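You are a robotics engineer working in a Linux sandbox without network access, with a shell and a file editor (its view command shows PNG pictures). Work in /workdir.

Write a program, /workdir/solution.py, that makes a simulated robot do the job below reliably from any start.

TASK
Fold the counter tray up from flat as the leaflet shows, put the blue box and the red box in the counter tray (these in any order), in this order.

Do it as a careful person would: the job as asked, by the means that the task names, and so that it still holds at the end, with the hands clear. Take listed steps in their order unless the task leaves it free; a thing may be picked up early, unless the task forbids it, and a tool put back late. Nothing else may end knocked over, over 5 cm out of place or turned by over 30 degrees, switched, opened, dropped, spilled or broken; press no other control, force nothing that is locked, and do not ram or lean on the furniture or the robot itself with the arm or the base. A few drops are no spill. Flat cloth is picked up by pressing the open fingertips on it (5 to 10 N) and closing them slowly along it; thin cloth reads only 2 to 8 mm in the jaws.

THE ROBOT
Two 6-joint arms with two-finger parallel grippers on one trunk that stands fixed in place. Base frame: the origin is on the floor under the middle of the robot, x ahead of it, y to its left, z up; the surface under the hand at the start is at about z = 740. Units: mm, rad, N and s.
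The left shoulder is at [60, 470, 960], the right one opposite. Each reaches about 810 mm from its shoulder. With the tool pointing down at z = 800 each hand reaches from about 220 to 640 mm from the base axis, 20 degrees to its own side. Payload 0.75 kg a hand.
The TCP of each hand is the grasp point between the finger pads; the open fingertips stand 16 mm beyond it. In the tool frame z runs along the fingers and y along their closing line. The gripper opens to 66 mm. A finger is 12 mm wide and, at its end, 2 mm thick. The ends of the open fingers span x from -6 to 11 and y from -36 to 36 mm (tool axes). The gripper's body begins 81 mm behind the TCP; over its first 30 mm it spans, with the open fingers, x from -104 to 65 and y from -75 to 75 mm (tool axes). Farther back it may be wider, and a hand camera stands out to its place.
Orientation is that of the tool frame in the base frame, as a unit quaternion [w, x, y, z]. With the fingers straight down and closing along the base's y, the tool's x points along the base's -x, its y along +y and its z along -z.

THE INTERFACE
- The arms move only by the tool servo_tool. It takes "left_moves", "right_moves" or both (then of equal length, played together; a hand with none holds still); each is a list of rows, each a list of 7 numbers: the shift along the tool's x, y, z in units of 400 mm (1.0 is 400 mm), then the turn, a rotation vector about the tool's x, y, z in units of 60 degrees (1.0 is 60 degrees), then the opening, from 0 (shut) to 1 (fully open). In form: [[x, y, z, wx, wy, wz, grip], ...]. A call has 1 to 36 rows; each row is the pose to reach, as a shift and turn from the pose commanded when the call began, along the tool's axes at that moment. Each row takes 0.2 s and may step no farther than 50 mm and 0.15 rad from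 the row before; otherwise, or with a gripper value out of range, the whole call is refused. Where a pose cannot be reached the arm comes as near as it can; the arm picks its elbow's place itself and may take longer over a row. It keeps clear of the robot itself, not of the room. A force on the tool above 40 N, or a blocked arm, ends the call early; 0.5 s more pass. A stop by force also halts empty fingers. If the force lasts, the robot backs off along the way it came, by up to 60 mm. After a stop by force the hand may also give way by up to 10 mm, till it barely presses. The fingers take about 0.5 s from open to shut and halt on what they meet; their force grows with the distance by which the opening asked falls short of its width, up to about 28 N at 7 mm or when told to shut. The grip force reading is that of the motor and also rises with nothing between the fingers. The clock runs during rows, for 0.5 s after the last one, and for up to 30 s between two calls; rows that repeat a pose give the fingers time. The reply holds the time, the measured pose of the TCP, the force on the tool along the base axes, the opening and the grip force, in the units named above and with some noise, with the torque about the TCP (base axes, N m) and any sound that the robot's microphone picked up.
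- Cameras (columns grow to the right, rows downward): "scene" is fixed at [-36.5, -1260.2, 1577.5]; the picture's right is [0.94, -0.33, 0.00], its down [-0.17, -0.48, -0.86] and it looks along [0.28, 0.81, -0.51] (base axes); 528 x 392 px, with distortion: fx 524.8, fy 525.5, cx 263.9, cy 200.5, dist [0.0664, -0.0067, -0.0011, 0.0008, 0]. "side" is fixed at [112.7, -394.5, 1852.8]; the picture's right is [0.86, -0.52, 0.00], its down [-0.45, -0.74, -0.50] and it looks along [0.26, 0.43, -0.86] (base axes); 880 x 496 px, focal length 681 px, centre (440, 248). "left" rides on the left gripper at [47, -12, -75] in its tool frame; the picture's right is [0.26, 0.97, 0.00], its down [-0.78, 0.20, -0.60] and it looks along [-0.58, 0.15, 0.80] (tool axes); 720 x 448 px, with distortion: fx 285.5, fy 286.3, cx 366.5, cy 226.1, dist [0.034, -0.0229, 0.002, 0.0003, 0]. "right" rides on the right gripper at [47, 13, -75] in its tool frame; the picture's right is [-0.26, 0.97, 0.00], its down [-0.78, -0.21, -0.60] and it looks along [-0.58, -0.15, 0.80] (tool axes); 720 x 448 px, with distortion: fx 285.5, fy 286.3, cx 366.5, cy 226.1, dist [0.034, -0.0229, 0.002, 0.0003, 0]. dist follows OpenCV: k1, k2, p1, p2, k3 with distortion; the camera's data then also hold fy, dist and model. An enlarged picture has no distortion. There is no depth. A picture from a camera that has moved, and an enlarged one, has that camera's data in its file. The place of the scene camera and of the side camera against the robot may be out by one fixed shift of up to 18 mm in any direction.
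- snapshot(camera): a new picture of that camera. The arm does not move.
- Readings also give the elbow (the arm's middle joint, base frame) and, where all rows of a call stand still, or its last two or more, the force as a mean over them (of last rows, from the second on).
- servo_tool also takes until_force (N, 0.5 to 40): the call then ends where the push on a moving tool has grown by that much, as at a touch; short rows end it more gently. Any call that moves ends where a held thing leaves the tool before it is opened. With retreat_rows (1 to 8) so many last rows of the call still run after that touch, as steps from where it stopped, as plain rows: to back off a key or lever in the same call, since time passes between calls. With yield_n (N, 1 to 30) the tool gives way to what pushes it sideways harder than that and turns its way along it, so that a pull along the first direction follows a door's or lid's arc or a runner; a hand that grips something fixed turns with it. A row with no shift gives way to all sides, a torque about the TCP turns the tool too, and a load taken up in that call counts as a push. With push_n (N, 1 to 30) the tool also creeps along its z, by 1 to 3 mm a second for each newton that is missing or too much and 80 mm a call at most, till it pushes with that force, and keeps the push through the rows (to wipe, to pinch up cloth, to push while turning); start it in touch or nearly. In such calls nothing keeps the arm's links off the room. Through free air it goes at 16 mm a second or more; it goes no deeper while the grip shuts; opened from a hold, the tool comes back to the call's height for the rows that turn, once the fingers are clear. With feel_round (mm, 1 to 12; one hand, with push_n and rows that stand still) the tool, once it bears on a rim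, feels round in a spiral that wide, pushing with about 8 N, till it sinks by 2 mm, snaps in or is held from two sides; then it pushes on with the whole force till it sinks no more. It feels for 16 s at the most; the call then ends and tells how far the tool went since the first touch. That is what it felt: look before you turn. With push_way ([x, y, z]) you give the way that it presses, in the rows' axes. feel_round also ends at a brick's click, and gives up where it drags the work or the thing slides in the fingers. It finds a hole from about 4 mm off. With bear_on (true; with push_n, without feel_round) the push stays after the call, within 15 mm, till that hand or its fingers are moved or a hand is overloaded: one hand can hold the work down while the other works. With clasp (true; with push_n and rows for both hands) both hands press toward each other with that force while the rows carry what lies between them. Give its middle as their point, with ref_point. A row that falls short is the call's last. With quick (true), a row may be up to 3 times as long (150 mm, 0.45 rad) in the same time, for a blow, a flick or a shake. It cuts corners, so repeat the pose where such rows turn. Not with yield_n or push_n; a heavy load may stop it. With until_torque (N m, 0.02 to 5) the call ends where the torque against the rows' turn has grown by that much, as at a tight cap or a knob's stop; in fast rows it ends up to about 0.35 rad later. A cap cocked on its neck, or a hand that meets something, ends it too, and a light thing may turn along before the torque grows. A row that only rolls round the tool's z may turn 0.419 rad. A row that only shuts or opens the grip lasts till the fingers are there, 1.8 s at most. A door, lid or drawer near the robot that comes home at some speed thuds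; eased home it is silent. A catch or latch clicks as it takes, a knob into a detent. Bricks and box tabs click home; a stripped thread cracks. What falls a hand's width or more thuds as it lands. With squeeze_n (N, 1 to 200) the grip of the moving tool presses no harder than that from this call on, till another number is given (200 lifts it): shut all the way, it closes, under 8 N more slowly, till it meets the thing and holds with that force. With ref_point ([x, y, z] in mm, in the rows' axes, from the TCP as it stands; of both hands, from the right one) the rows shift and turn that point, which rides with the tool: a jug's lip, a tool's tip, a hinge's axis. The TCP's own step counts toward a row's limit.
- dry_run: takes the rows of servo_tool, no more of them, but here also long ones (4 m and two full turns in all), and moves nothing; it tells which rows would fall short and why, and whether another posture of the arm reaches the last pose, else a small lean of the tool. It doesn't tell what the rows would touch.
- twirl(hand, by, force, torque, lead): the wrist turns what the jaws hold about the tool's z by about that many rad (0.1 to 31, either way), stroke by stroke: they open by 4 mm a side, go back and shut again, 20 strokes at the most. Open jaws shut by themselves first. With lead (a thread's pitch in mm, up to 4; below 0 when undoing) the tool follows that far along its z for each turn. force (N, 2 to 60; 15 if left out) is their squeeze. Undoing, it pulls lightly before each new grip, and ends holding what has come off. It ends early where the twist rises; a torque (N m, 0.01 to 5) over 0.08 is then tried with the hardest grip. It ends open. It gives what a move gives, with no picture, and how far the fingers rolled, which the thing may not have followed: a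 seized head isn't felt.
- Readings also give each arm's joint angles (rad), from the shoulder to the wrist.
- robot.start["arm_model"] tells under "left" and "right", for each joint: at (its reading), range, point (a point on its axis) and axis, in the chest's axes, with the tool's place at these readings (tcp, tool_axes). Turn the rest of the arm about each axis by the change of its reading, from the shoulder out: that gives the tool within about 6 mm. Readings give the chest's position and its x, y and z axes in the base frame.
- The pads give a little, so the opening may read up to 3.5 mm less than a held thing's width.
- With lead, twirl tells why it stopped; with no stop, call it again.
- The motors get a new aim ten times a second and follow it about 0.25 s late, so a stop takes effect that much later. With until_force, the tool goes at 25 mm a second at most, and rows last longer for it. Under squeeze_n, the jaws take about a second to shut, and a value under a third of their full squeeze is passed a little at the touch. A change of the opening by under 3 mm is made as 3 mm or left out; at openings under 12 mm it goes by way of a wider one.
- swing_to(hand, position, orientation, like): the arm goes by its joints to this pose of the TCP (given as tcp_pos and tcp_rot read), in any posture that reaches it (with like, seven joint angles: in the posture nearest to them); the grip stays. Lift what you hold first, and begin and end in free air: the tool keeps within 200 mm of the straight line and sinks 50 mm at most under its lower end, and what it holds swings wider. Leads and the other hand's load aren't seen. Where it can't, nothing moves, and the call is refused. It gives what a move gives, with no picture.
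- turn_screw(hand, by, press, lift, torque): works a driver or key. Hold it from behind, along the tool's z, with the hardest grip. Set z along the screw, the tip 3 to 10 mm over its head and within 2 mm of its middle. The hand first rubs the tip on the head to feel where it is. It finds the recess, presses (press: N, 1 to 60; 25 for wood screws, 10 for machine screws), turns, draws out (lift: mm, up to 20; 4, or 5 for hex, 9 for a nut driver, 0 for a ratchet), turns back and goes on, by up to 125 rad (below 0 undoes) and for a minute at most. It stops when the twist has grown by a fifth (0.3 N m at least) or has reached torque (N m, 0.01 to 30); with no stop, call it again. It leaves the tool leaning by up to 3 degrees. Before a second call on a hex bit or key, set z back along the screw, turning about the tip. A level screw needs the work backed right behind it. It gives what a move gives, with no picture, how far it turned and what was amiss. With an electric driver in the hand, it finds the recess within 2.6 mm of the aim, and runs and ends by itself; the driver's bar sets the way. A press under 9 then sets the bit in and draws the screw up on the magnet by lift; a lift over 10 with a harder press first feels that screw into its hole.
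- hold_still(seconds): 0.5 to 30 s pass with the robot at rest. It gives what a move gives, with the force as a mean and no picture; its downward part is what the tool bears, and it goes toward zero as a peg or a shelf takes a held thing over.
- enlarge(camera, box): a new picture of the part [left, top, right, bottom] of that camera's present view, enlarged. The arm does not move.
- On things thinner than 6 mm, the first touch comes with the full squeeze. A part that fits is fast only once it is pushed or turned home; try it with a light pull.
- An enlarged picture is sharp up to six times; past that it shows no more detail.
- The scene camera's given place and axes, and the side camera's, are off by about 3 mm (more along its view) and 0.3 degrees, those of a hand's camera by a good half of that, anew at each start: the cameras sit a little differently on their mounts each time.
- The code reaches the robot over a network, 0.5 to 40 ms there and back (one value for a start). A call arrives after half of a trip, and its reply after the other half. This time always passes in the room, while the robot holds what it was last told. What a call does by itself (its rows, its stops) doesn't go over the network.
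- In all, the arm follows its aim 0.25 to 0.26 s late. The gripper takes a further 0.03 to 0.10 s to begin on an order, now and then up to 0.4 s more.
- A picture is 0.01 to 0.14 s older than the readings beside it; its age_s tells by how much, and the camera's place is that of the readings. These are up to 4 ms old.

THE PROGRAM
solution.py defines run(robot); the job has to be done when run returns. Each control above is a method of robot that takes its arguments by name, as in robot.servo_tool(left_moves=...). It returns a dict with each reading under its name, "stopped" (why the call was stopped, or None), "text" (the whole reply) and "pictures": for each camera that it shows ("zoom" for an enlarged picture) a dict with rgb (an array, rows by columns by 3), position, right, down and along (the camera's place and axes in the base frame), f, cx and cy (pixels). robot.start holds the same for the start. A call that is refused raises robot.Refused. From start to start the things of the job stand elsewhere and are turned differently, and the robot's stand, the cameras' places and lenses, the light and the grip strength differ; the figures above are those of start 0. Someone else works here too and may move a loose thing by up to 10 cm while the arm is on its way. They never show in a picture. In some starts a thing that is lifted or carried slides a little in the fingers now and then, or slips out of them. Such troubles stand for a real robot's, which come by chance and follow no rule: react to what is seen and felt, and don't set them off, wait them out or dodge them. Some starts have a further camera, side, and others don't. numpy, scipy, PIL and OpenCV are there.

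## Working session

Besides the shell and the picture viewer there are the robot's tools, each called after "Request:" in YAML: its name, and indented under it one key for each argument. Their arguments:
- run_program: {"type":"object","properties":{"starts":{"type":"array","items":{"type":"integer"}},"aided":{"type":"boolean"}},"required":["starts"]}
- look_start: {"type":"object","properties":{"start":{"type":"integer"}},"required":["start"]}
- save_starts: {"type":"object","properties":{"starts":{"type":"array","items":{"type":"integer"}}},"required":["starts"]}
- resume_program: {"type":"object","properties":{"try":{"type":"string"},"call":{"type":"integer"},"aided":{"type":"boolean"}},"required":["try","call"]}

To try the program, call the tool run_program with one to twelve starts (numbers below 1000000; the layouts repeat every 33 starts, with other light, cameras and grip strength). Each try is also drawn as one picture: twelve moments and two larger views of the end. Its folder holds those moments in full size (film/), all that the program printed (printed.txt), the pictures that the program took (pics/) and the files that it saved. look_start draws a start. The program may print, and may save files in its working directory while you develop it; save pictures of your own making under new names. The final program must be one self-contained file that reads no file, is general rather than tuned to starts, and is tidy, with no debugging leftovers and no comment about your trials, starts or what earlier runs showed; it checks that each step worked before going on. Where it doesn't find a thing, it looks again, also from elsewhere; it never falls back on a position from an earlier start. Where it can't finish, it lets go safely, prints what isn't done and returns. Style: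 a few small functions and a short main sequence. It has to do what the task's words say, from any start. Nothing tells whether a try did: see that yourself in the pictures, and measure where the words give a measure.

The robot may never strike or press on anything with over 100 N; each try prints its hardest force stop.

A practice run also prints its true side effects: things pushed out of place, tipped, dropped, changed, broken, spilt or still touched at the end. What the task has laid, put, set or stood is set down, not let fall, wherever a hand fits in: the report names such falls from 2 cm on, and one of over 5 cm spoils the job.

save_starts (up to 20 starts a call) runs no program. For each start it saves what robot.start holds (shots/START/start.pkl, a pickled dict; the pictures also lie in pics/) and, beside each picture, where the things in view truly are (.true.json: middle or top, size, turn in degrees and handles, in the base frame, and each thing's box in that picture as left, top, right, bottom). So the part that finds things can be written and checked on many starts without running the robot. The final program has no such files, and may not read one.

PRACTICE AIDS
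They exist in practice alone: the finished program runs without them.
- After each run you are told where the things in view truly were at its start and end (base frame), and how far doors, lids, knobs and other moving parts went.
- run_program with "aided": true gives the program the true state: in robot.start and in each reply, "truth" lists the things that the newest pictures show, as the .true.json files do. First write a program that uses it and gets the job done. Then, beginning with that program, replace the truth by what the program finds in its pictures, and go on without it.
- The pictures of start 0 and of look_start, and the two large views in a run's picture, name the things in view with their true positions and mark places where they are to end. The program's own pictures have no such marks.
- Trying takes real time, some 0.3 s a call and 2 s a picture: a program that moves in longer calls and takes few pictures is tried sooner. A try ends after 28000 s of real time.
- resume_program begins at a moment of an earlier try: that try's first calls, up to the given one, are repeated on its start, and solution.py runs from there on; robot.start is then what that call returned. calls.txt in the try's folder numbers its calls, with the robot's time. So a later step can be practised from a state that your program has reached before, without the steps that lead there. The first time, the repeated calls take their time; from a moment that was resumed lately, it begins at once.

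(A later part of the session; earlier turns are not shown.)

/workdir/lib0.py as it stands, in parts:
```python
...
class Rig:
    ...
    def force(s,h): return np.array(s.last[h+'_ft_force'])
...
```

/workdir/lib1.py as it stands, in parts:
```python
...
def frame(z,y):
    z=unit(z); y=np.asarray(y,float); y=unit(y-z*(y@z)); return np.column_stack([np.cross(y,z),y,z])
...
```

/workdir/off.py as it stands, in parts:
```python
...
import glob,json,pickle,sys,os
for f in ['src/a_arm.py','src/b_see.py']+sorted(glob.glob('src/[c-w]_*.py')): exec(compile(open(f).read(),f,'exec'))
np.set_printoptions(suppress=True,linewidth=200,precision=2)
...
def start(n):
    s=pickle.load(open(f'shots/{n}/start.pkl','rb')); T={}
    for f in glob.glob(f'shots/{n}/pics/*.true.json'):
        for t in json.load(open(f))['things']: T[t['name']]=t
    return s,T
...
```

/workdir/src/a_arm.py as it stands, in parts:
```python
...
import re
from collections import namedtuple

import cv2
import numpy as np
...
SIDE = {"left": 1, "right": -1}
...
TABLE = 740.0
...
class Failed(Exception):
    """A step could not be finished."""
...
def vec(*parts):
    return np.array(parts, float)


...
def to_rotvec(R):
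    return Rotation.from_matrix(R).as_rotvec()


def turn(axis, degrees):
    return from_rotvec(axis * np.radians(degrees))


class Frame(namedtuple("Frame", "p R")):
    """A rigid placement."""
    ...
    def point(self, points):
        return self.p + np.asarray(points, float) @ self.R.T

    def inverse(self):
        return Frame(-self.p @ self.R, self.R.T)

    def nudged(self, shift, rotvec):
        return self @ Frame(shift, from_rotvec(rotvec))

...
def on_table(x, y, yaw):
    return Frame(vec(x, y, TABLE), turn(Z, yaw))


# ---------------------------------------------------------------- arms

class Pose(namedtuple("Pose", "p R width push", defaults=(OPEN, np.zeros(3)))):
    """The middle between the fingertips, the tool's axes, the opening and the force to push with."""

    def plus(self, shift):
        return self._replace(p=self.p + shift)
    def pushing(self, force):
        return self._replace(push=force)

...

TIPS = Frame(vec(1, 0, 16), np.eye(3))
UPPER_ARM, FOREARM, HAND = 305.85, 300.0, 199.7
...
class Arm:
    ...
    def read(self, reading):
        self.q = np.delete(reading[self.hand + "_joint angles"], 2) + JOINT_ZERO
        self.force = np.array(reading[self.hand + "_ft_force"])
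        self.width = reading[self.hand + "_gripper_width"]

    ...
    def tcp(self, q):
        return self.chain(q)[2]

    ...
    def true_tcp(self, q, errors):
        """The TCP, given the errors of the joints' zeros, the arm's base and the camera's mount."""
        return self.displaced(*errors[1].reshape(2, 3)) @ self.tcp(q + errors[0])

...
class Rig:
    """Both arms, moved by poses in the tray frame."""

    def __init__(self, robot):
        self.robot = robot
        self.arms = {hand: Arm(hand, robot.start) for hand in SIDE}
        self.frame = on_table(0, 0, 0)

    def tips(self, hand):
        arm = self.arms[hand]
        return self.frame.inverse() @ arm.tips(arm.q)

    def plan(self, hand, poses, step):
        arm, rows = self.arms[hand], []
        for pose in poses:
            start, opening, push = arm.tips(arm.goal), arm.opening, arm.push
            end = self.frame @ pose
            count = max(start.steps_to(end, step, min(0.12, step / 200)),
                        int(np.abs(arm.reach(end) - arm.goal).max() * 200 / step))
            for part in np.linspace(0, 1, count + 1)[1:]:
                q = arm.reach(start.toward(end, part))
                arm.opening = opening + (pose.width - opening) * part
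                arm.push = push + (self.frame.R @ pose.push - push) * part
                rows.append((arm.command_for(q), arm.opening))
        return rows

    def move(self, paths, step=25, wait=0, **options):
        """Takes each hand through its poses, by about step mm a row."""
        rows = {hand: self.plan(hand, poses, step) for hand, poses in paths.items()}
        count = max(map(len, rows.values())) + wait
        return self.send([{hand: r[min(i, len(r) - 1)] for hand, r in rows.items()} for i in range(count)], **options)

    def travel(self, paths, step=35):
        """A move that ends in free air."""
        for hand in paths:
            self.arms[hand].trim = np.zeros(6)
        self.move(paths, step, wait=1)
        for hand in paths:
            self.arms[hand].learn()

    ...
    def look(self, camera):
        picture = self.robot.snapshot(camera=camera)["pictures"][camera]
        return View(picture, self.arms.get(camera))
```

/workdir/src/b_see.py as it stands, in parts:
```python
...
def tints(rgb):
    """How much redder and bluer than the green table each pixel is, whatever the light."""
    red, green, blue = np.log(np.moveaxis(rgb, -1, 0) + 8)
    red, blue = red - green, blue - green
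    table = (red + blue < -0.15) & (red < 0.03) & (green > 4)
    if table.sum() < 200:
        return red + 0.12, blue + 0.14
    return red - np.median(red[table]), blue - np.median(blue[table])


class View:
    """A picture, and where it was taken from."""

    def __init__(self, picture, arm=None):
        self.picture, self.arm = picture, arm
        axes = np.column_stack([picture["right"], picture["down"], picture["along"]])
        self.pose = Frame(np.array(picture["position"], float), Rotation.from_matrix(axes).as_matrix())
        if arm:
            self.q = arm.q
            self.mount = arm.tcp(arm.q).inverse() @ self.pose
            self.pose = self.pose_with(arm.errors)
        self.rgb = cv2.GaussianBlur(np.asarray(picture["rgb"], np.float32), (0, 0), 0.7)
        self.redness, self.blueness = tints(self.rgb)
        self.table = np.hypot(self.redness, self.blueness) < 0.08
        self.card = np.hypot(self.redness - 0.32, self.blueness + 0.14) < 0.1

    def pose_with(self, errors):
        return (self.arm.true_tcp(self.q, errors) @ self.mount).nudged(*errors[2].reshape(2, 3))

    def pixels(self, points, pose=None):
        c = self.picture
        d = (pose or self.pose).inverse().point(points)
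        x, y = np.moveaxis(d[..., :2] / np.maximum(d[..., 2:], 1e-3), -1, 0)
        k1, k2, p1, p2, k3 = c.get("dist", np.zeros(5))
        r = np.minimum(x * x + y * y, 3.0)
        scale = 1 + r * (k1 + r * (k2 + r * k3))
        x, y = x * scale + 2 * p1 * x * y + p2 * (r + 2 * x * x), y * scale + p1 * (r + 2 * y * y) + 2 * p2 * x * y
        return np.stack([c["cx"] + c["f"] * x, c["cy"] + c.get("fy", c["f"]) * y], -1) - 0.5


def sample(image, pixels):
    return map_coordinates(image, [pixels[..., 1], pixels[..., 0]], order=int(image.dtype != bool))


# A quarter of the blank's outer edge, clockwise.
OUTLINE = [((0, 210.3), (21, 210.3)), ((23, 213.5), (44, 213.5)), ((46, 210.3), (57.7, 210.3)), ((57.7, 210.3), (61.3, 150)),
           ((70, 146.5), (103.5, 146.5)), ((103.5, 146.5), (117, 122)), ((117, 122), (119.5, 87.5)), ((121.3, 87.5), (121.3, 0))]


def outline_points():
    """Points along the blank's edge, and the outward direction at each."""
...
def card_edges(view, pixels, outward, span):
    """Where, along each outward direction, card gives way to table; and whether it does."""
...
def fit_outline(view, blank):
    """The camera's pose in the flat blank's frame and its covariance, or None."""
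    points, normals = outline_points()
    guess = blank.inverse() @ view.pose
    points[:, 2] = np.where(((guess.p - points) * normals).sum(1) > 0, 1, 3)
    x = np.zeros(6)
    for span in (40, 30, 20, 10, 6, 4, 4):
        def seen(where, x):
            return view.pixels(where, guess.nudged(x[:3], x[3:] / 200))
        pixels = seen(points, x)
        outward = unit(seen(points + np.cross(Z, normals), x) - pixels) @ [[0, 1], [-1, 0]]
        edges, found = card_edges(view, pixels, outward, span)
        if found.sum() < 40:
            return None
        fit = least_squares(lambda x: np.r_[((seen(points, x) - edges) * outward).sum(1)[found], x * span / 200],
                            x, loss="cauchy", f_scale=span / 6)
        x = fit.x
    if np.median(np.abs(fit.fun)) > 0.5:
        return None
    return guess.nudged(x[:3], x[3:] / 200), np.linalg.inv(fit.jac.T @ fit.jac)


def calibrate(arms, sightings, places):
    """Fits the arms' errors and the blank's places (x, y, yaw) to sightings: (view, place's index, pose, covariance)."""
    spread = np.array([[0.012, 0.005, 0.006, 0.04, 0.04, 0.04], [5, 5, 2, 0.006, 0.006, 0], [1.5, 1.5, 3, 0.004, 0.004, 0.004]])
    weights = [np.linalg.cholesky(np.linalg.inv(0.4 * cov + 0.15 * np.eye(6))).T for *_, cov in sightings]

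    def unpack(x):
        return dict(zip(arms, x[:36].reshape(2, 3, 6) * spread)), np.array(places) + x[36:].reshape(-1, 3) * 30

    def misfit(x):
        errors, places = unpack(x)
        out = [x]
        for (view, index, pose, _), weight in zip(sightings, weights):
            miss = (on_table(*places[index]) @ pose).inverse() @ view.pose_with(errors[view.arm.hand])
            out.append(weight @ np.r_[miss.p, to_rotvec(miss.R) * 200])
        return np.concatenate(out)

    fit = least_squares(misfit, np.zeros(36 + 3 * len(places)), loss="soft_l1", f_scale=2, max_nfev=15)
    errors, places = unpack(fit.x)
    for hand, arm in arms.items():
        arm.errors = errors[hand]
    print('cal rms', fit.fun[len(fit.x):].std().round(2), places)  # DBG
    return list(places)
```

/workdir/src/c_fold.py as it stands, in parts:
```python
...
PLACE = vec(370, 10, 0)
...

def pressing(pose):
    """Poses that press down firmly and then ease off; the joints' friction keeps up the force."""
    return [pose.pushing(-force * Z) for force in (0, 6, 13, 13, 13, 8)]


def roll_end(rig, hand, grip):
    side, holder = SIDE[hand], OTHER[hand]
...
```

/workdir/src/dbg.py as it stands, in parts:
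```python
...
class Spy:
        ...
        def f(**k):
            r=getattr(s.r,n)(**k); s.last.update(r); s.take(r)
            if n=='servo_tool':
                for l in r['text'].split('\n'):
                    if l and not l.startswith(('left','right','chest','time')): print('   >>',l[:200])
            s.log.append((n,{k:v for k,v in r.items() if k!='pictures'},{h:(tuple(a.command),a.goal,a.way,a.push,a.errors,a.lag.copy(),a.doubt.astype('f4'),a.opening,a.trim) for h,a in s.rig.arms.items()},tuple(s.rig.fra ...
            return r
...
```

View /workdir/v/a.png

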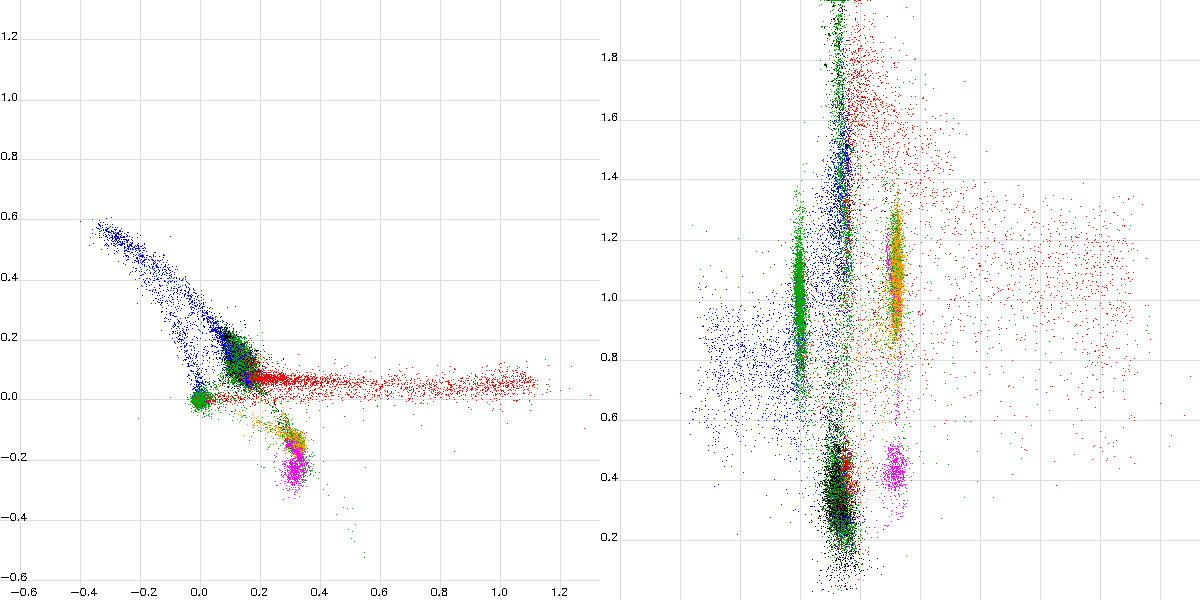

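```bash
cd /workdir && cp src/b_see.py b_see_old.py && python3 - <<'EOF'
s=open('src/b_see.py').read()
a=s.index("class View"); b=s.index("def sample")
s=s[:a]+'''class View:
    """A picture without its distortion, where it was taken from, and what each pixel says for or against each thing."""

    def __init__(self, picture, arm=None):
        axes = np.column_stack([picture["right"], picture["down"], picture["along"]])
        self.arm, self.pose = arm, Frame(vec(*picture["position"]), Rotation.from_matrix(axes).as_matrix())
        if arm:
            self.q = arm.q
            self.mount = arm.tcp(arm.q).inverse() @ self.pose
            self.pose = self.pose_with(arm.errors)
        self.lens = np.array([[picture["f"], 0, picture["cx"] - 0.5],
                              [0, picture.get("fy", picture["f"]), picture["cy"] - 0.5], [0, 0, 1]])
        rgb = cv2.undistort(np.asarray(picture["rgb"], np.float32), self.lens, vec(*picture.get("dist", [0] * 5)))
        rgb = cv2.GaussianBlur(rgb, (0, 0), 0.7)
        self.rgb = rgb  # DBG
        self.redness, blueness, brightness = tints(rgb)
        self.table = (np.hypot(self.redness, blueness) < 0.08) & (brightness > 0.35)
        self.card = np.hypot(self.redness - 0.32, (blueness + 0.18) / 1.5) < 0.1
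        between = (blueness < 0.05 - 0.3 * self.redness) & (brightness > 0.35) | self.card
        pale = (brightness > 0.8) & (np.hypot(self.redness - 0.13, blueness - 0.12) < 0.1)
        ground = np.float32(self.table | self.card)
        self.evidence = {"tray": np.where(between, np.clip((self.redness - 0.16) * 10, -1, 1), np.float32(pale) / -2),
                         "red": (self.redness + blueness > 0.6) - ground,
                         "blue": (blueness - self.redness > 0.4) - ground}

    def pose_with(self, errors):
        return (self.arm.true_tcp(self.q, errors) @ self.mount).nudged(*errors[2].reshape(2, 3))

    def pixels(self, points, pose=None):
        rays = (pose or self.pose).inverse().point(points) @ self.lens.T
        return np.where(rays[..., 2:] > 10, rays[..., :2] / np.maximum(rays[..., 2:], 10), np.nan)

    def silhouette(self, solids):
        """The mask of some convex solids, each given by its corners."""
        mask = np.zeros(self.table.shape, np.uint8)
        for pixels in np.split(self.pixels(np.concatenate(solids)), np.cumsum([len(solid) for solid in solids[:-1]], dtype=int)):
            if not np.isnan(pixels).any():
                cv2.fillConvexPoly(mask, cv2.convexHull(np.int32(pixels * 16)), 1, shift=4)
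        return mask


'''+s[b:]
s=s.replace('''    """How much redder and bluer than the green table each pixel is, whatever the light."""''','''    """How much redder, bluer and brighter than the green table each pixel is, whatever the light."""''')
s=s.replace("return red + 0.12, blue + 0.14","return red + 0.12, blue + 0.14, rgb.max(-1) / 120")
s=s.replace("blue - np.median(blue[table])\n","blue - np.median(blue[table]), rgb.max(-1) / np.median(rgb[table][:, 1])\n")
s=s.replace("[pixels[..., 1], pixels[..., 0]]","np.nan_to_num([pixels[..., 1], pixels[..., 0]], nan=-1)")
s+='''def panel(frame, corners):
    """A solid piece of the card, 3 mm thick."""
    return frame.point([(x, y, z) for x, y in corners for z in (-1.5, 1.5)])


def tray_solids(tray):
    """The tray's panels, given its place and the angles of its creases."""
    floor = Frame(vec(tray["x"], tray["y"], TABLE + 1.5), turn(Z, tray["yaw"]))
    solids = [panel(floor, product((-64, 64), (-91, 91)))]
    for out in (1, -1):
        wall = floor @ Frame(64 * out * X, turn(Y, -out * tray["wall", out]))
        solids.append(panel(wall, product((0, 57.3 * out), (-87.5, 87.5))))
        for end in (1, -1):
            ear = wall @ Frame(87.5 * end * Y, turn(X, end * tray["ear", out, end]))
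            solids.append(panel(ear, EAR * (out, end)))
    for end in (1, -1):
        part, before = floor, 91
        for crease, half, length in (("outer", 65, 58), ("top", 61, 6.5), ("inner", 57.7, 54.8)):
            part, before = part @ Frame(before * end * Y, turn(X, end * tray[crease, end])), length
            solids.append(panel(part, [(x * side, y) for x, y in ((max(half, 61), 0), (half, length * end)) for side in (1, -1)]))
    return solids


EAR = np.array([(2.5, 0), (55.5, 0), (53, 34.5), (39.5, 59), (4, 59)])
CREASES = [*product(("wall", "outer", "top", "inner"), (1, -1)), *product(["ear"], (1, -1), (1, -1))]
BOX = vec(90, 52, 42)


def box_solids(box):
    corners = np.array(list(product((-0.5, 0.5), (-0.5, 0.5), (0, 1)))) * box["size"]
    return [on_table(box["x"], box["y"], box["yaw"]).point(corners + box["z"] * Z)]


def match(views, thing, state, spread, rounds=1000):
    """The state of a thing whose silhouette best explains the views, by a random search that narrows from the given spread."""
    def score(state):
        solids = tray_solids(state) if thing == "tray" else box_solids(state)
        masks = [view.silhouette(solids) for view in views]
        return sum(cv2.mean(view.evidence[thing], mask)[0] * cv2.countNonZero(mask) for view, mask in zip(views, masks))

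    dice, best = np.random.default_rng(0), score(state)
    for scale in np.geomspace(1, 0.01, rounds):
        steps = dice.normal(size=len(spread)) * (dice.random(len(spread)) < 0.5) * scale
        trial = {**state, **{key: state[key] + step * size for (key, size), step in zip(spread.items(), steps)}}
        if steps.any() and (new := score(trial)) > best:
            state, best = trial, new
    return state


def misfit(views, thing, state):
    """The pixels in and around a thing's silhouette that speak against its state, as a share of those that speak for it."""
    against, favour = 20.0, 1.0
    for view in views:
        mask = view.silhouette(tray_solids(state) if thing == "tray" else box_solids(state))
        inside, around = view.evidence[thing][mask > 0], view.evidence[thing][cv2.dilate(mask, np.ones((25, 25))) > mask]
        against += (inside < -0.7).sum() + (around > 0.7).sum()
        favour += (inside > 0.7).sum()
    return against / favour


'''
s=s.replace("    def misfit(x):","    def misses(x):").replace("least_squares(misfit,","least_squares(misses,")
open('src/b_see.py','w').write(s)
s=open('src/a_arm.py').read()
s=s.replace("from collections import namedtuple\n","from collections import namedtuple\nfrom itertools import product\n")
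open('src/a_arm.py','w').write(s)
EOF
cat > an15.py <<'EOF'
from off import *
# top-down maps of the table from the start pictures, with PLACE drawn in
G=np.stack(np.meshgrid(np.arange(800,100,-4.),np.arange(700,-700,-4.),[TABLE],indexing='ij'),-1)[:,:,0]
ims=[]
for n in range(33):
    s,T=start(n); V=[View(s['pictures'][c]) for c in('scene','side')]
    im=np.zeros(G.shape,np.uint8)
    for v in V: im[sample(v.table,v.pixels(G))]=(90,140,90)
    for v in V:
        im[sample(v.card,v.pixels(G))]=(60,130,200)
    for k,c in(('red',(0,0,255)),('blue',(255,80,0))):
        im[sum(sample(v.evidence[k],v.pixels(G+25*Z)) for v in V)>.9]=c
    px=lambda P:np.int32(np.c_[(700-P[:,1])/4,(800-P[:,0])/4])
    for P in tray_solids({**dict.fromkeys(CREASES,0),'x':375,'y':10,'yaw':0}): cv2.polylines(im,[cv2.convexHull(px(P))],True,(255,255,255))
    cv2.putText(im,str(n),(3,14),0,.5,(0,255,255)); ims.append(np.pad(im,((0,2),(0,2),(0,0)),constant_values=255))
ims+=[ims[0]*0]*2
cv2.imwrite('v/a.png',np.vstack([np.hstack(ims[i:i+5]) for i in range(0,35,5)]))
EOF
python3 an15.py
```

```text
(no output)
```

View /workdir/v/a.png

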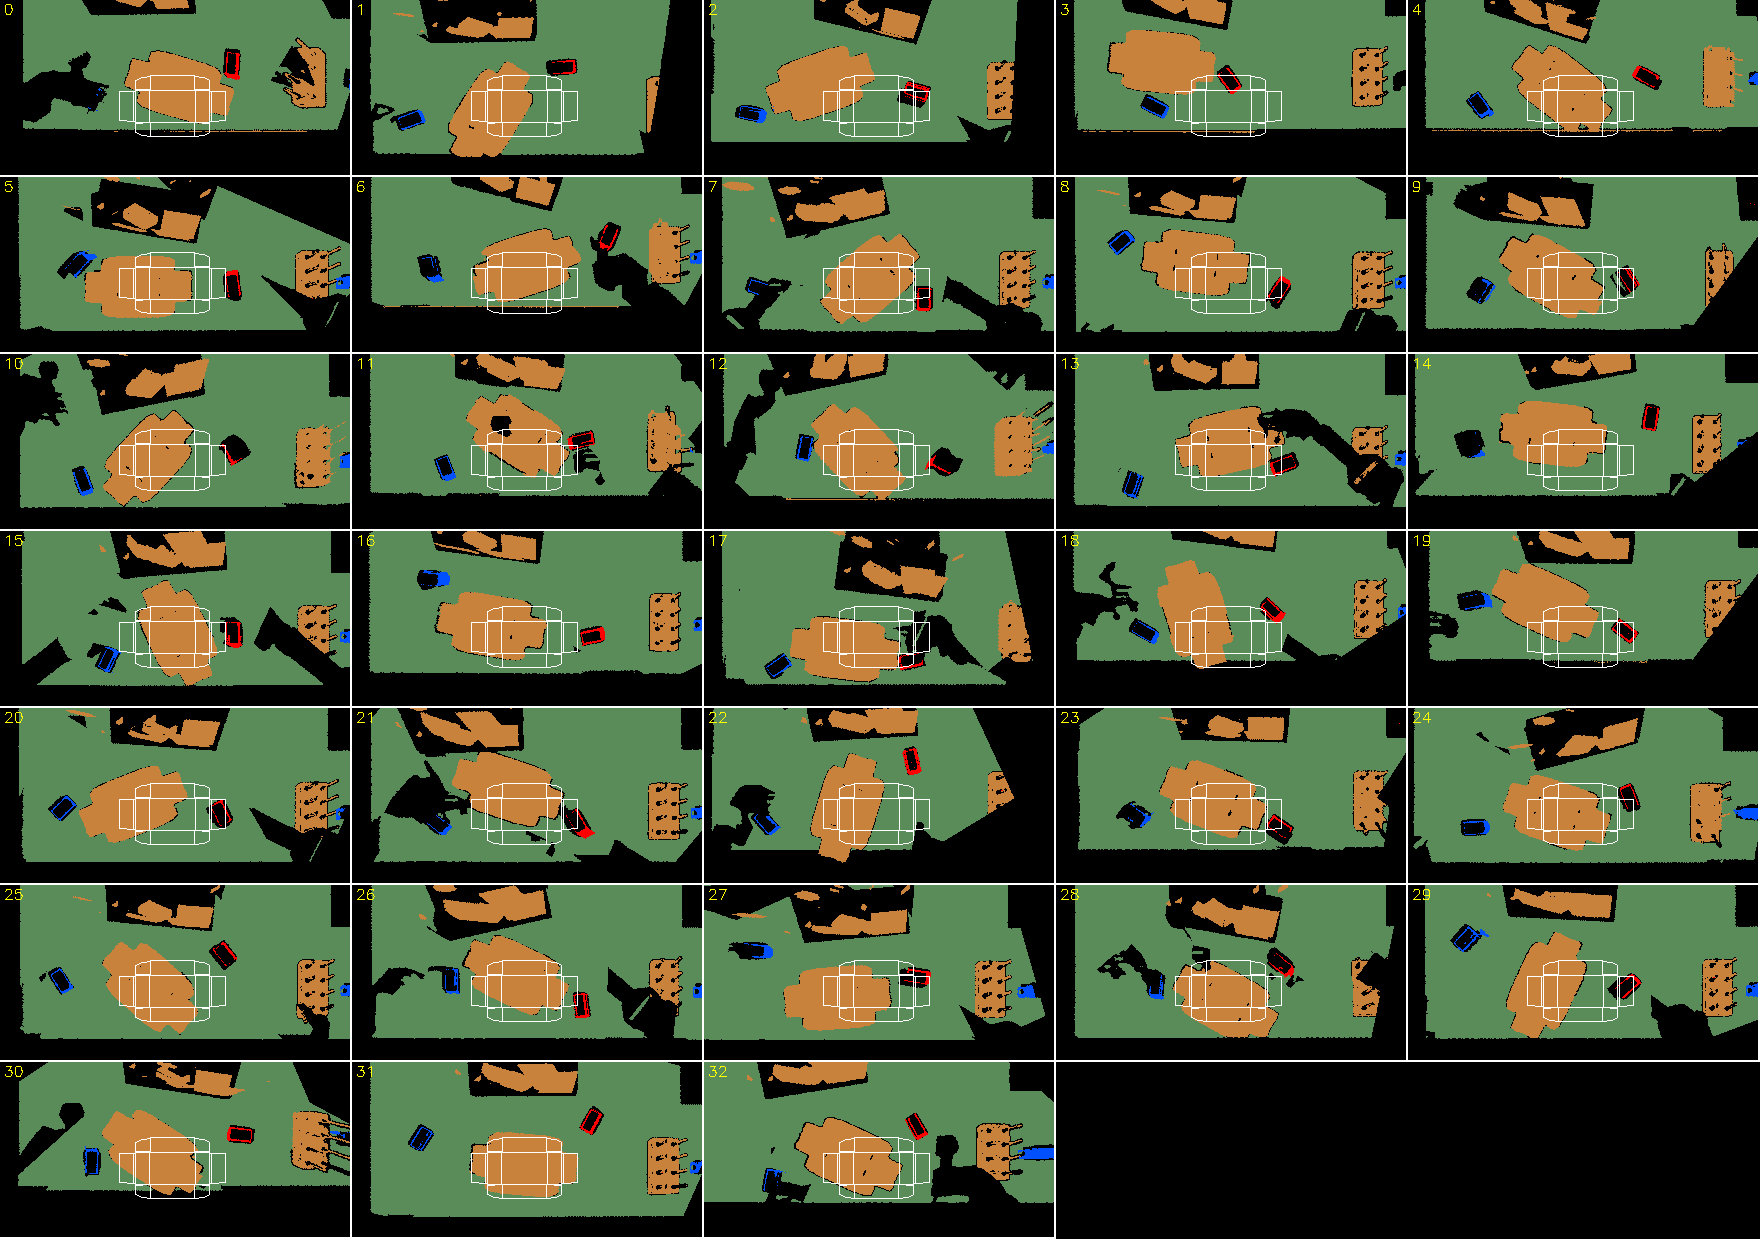

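```bash
cd /workdir && cp src/c_fold.py c_fold_old.py && python3 - <<'EOF'
s=open('src/a_arm.py').read()
s=s.replace('''    """Both arms, moved by poses in the tray frame."""
''','''    """Both arms, moved by poses in the tray frame unless another is given, and what is known of the tray and the boxes."""
''')
s=s.replace('''        self.frame = on_table(0, 0, 0)

''','''        self.tray = dict.fromkeys(["x", "y", "yaw", *CREASES], 0.0)
        self.boxes = {}

    @property
    def frame(self):
        return place_of(self.tray)

''')
s=s.replace("def plan(self, hand, poses, step):","def plan(self, hand, poses, step, frame):").replace("end = self.frame @ pose","end = frame @ pose").replace("(self.frame.R @ pose.push","(frame.R @ pose.push")
s=s.replace("def move(self, paths, step=25, wait=0, **options):","def move(self, paths, step=25, wait=0, frame=None, **options):").replace("self.plan(hand, poses, step)","self.plan(hand, poses, step, frame or self.frame)")
s=s.replace("def travel(self, paths, step=35):","def travel(self, paths, step=35, frame=None):").replace("self.move(paths, step, wait=1)","self.move(paths, step, 1, frame)")
s=s.replace('''    return Frame(vec(x, y, TABLE), turn(Z, yaw))
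''','''    return Frame(vec(x, y, TABLE), turn(Z, yaw))


def place_of(thing):
    return on_table(thing["x"], thing["y"], thing["yaw"])


BASE = on_table(0, 0, 0)
''')
s=s.replace('''TIPS = Frame(''','''def pressing(pose):
    """Poses that press down firmly and then ease off; the joints' friction keeps up the force."""
    return [pose.pushing(-force * Z) for force in (0, 6, 13, 13, 13, 9)]


TIPS = Frame(''')
open('src/a_arm.py','w').write(s)

s=open('src/b_see.py').read()
a=s.index("def calibrate"); b=s.index("def panel")
s=s[:a]+'''def calibrate(rig, views):
    """Fits the arms' errors and the flat blank's place to hand views of it, and corrects the views' poses."""
    spread = np.array([[0.012, 0.005, 0.006, 0.04, 0.04, 0.04], [5, 5, 2, 0.006, 0.006, 0], [1.5, 1.5, 3, 0.004, 0.004, 0.004]])
    sightings = [(view, *found) for view in views if (found := fit_outline(view, rig.frame))]

    def unpack(x):
        tray = {**rig.tray, **{key: rig.tray[key] + 30 * shift for key, shift in zip(("x", "y", "yaw"), x[36:])}}
        return dict(zip(SIDE, x[:36].reshape(2, 3, 6) * spread)), tray

    def misses(x):
        errors, tray = unpack(x)
        out = [x]
        for view, pose, weight in sightings:
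            miss = (place_of(tray) @ pose).inverse() @ view.pose_with(errors[view.arm.hand])
            out.append(weight @ np.r_[miss.p, to_rotvec(miss.R) * 200])
        return np.concatenate(out)

    fit = least_squares(misses, np.zeros(39), loss="soft_l1", f_scale=2, max_nfev=15)
    print('cal', ''.join(view.arm.hand[0] for view, *_ in sightings), (fit.fun[39:].reshape(-1, 6) ** 2).mean(1) ** .5)  # DBG
    if not sightings or fit.fun[39:].std() > 3:
        raise Failed("the hand cameras don't agree on where the blank lies")
    errors, rig.tray = unpack(fit.x)
    for view in views:
        view.arm.errors = errors[view.arm.hand]
        view.pose = view.pose_with(view.arm.errors)
    return [view.arm.hand for view, *_ in sightings]


'''+s[b:]
s=s.replace('''frame and its covariance, or None."""''','''frame and the weights for misses of that pose, or None."""''')
s=s.replace("    return guess.nudged(x[:3], x[3:] / 200), np.linalg.inv(fit.jac.T @ fit.jac)\n","""    covariance = 0.4 * np.linalg.inv(fit.jac.T @ fit.jac) + 0.15 * np.eye(6)
    return guess.nudged(x[:3], x[3:] / 200), np.linalg.cholesky(np.linalg.inv(covariance)).T
""")
s=s.replace("        edges, found = card_edges(view, pixels, outward, span)\n","        edges, found = card_edges(view, pixels, outward, span)\n")
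s+='''GRID = np.moveaxis(np.mgrid[150:760:5, -460:660:5, TABLE:TABLE + 1], 0, -1)[:, :, 0]


def find(views, thing, shapes):
    """Searches the table for a thing that has one of these shapes."""
    height, size = (3, 90) if thing == "tray" else (25, 30)
    votes = sum(sample(view.evidence[thing] > 0.7, view.pixels(GRID + height * Z)) * 1.0 for view in views)
    x, y, _ = GRID.reshape(-1, 3)[cv2.GaussianBlur(votes, (0, 0), size / 5, borderType=cv2.BORDER_CONSTANT).argmax()]
    found = [match(views, thing, {**shape, "x": x, "y": y, "yaw": yaw}, {"x": size, "y": size, "yaw": 30}, 200)
             for shape in shapes for yaw in (-60, 0, 60)]
    best = min(found, key=lambda state: misfit(views, thing, state))
    print('find', thing, np.round([misfit(views, thing, f) for f in found], 2).tolist())  # DBG
    if misfit(views, thing, best) > 0.6:
        raise Failed(f"the {thing if thing == 'tray' else thing + ' box'} isn't to be seen")
    return {**best, "yaw": (best["yaw"] + 90) % 180 - 90}


def bare(views, points):
    """Whether some view shows the bare table at each point."""
    return np.any([sample(view.table, view.pixels(points)) for view in views], 0)


'''
open('src/b_see.py','w').write(s)
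EOF
cat > an16.py <<'EOF'
from off import *
import time,io,contextlib
for n in range(33):
    s,T=start(n); V=[View(s['pictures'][c]) for c in('scene','side')]; o=str(n); t0=time.time()
    for k,name,sh in(('tray','counter tray',dict.fromkeys(CREASES,0)),('red','red box',dict(z=0,size=BOX)),('blue','blue box',dict(z=0,size=BOX))):
        try:
            with contextlib.redirect_stdout(io.StringIO()): f=find(V,k,[sh])
            t=T[name]; o+=' | %d,%d,%d m%.2f'%(f['x']-t['centre'][0],f['y']-t['centre'][1],(f['yaw']-t['yaw']+90*(k!='tray'))%180-90,misfit(V,k,f))
        except Failed: o+=' | --'
    print(o,'%.0fs'%(time.time()-t0))
EOF
python3 an16.py
```

```text
0 | -1,-7,0 m0.01 | -3,-5,0 m0.07 | 0,-12,-3 m0.24 1s
1 | -3,1,-1 m0.02 | 0,-3,0 m0.21 | 0,-1,0 m0.17 1s
2 | -2,-1,0 m0.01 | -2,1,-1 m0.15 | -1,-3,0 m0.05 1s
3 | -2,-3,0 m0.02 | -2,-3,0 m0.11 | -1,-2,0 m0.14 1s
4 | 3,4,0 m0.01 | 4,6,0 m0.03 | 4,3,0 m0.04 1s
5 | -2,0,0 m0.02 | 5,1,0 m0.03 | 0,0,0 m0.13 1s
6 | -1,0,0 m0.02 | -2,0,0 m0.21 | -1,-3,0 m0.36 1s
7 | -1,-2,-2 m0.04 | -3,-2,-3 m0.10 | 2,0,-2 m0.10 1s
8 | -3,-2,0 m0.01 | -1,0,-1 m0.03 | -4,-4,0 m0.07 1s
9 | 2,1,0 m0.04 | 2,-1,0 m0.45 | -- 1s
10 | -6,0,0 m0.01 | -5,1,1 m0.10 | -4,-2,0 m0.03 1s
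11 | -1,1,0 m0.02 | -1,1,0 m0.05 | 0,0,0 m0.08 1s
12 | -4,0,0 m0.07 | -13,22,0 m0.19 | -3,4,-1 m0.40 1s
13 | 0,0,0 m0.01 | 0,3,1 m0.04 | 1,-1,-2 m0.06 1s
14 | 0,-5,0 m0.03 | 1,-1,0 m0.13 | 2,-6,-9 m0.26 1s
15 | -3,-9,0 m0.01 | -3,-8,-1 m0.03 | -1,-8,1 m0.13 1s
16 | -1,-1,0 m0.01 | 2,0,0 m0.08 | 0,-3,0 m0.10 1s
17 | 0,1,0 m0.03 | 2,0,3 m0.31 | 2,0,1 m0.35 1s
18 | -2,-4,0 m0.03 | -2,-1,0 m0.06 | -1,-7,0 m0.12 1s
19 | -1,-9,0 m0.03 | -4,-8,1 m0.16 | -1,-12,1 m0.23 1s
20 | 0,0,0 m0.02 | 3,-2,0 m0.05 | 0,-1,0 m0.13 1s
21 | -5,-8,0 m0.05 | -7,-12,3 m0.15 | 1,-3,2 m0.32 1s
22 | -3,-1,0 m0.01 | -5,0,0 m0.01 | -3,-4,0 m0.03 1s
23 | 0,-8,0 m0.04 | 1,-3,0 m0.08 | 2,-11,2 m0.35 1s
24 | 0,4,0 m0.03 | 3,4,1 m0.10 | 0,0,0 m0.16 1s
25 | 1,-4,0 m0.03 | 5,0,-2 m0.27 | 1,-6,0 m0.20 1s
26 | -3,-5,0 m0.02 | -1,-4,0 m0.03 | -2,-3,0 m0.13 1s
27 | -4,-1,0 m0.03 | -2,2,3 m0.26 | -2,-4,-4 m0.20 1s
28 | -2,-1,0 m0.01 | -4,1,0 m0.11 | -3,-1,1 m0.07 1s
29 | 0,4,0 m0.01 | 2,3,0 m0.07 | 0,5,0 m0.17 1s
30 | 3,1,0 m0.03 | 2,3,0 m0.18 | 11,3,0 m0.28 1s
31 | -3,0,0 m0.02 | -3,2,0 m0.22 | -4,0,0 m0.17 1s
32 | 2,-3,0 m0.00 | 2,-2,0 m0.03 | 4,-5,1 m0.07 1s
```

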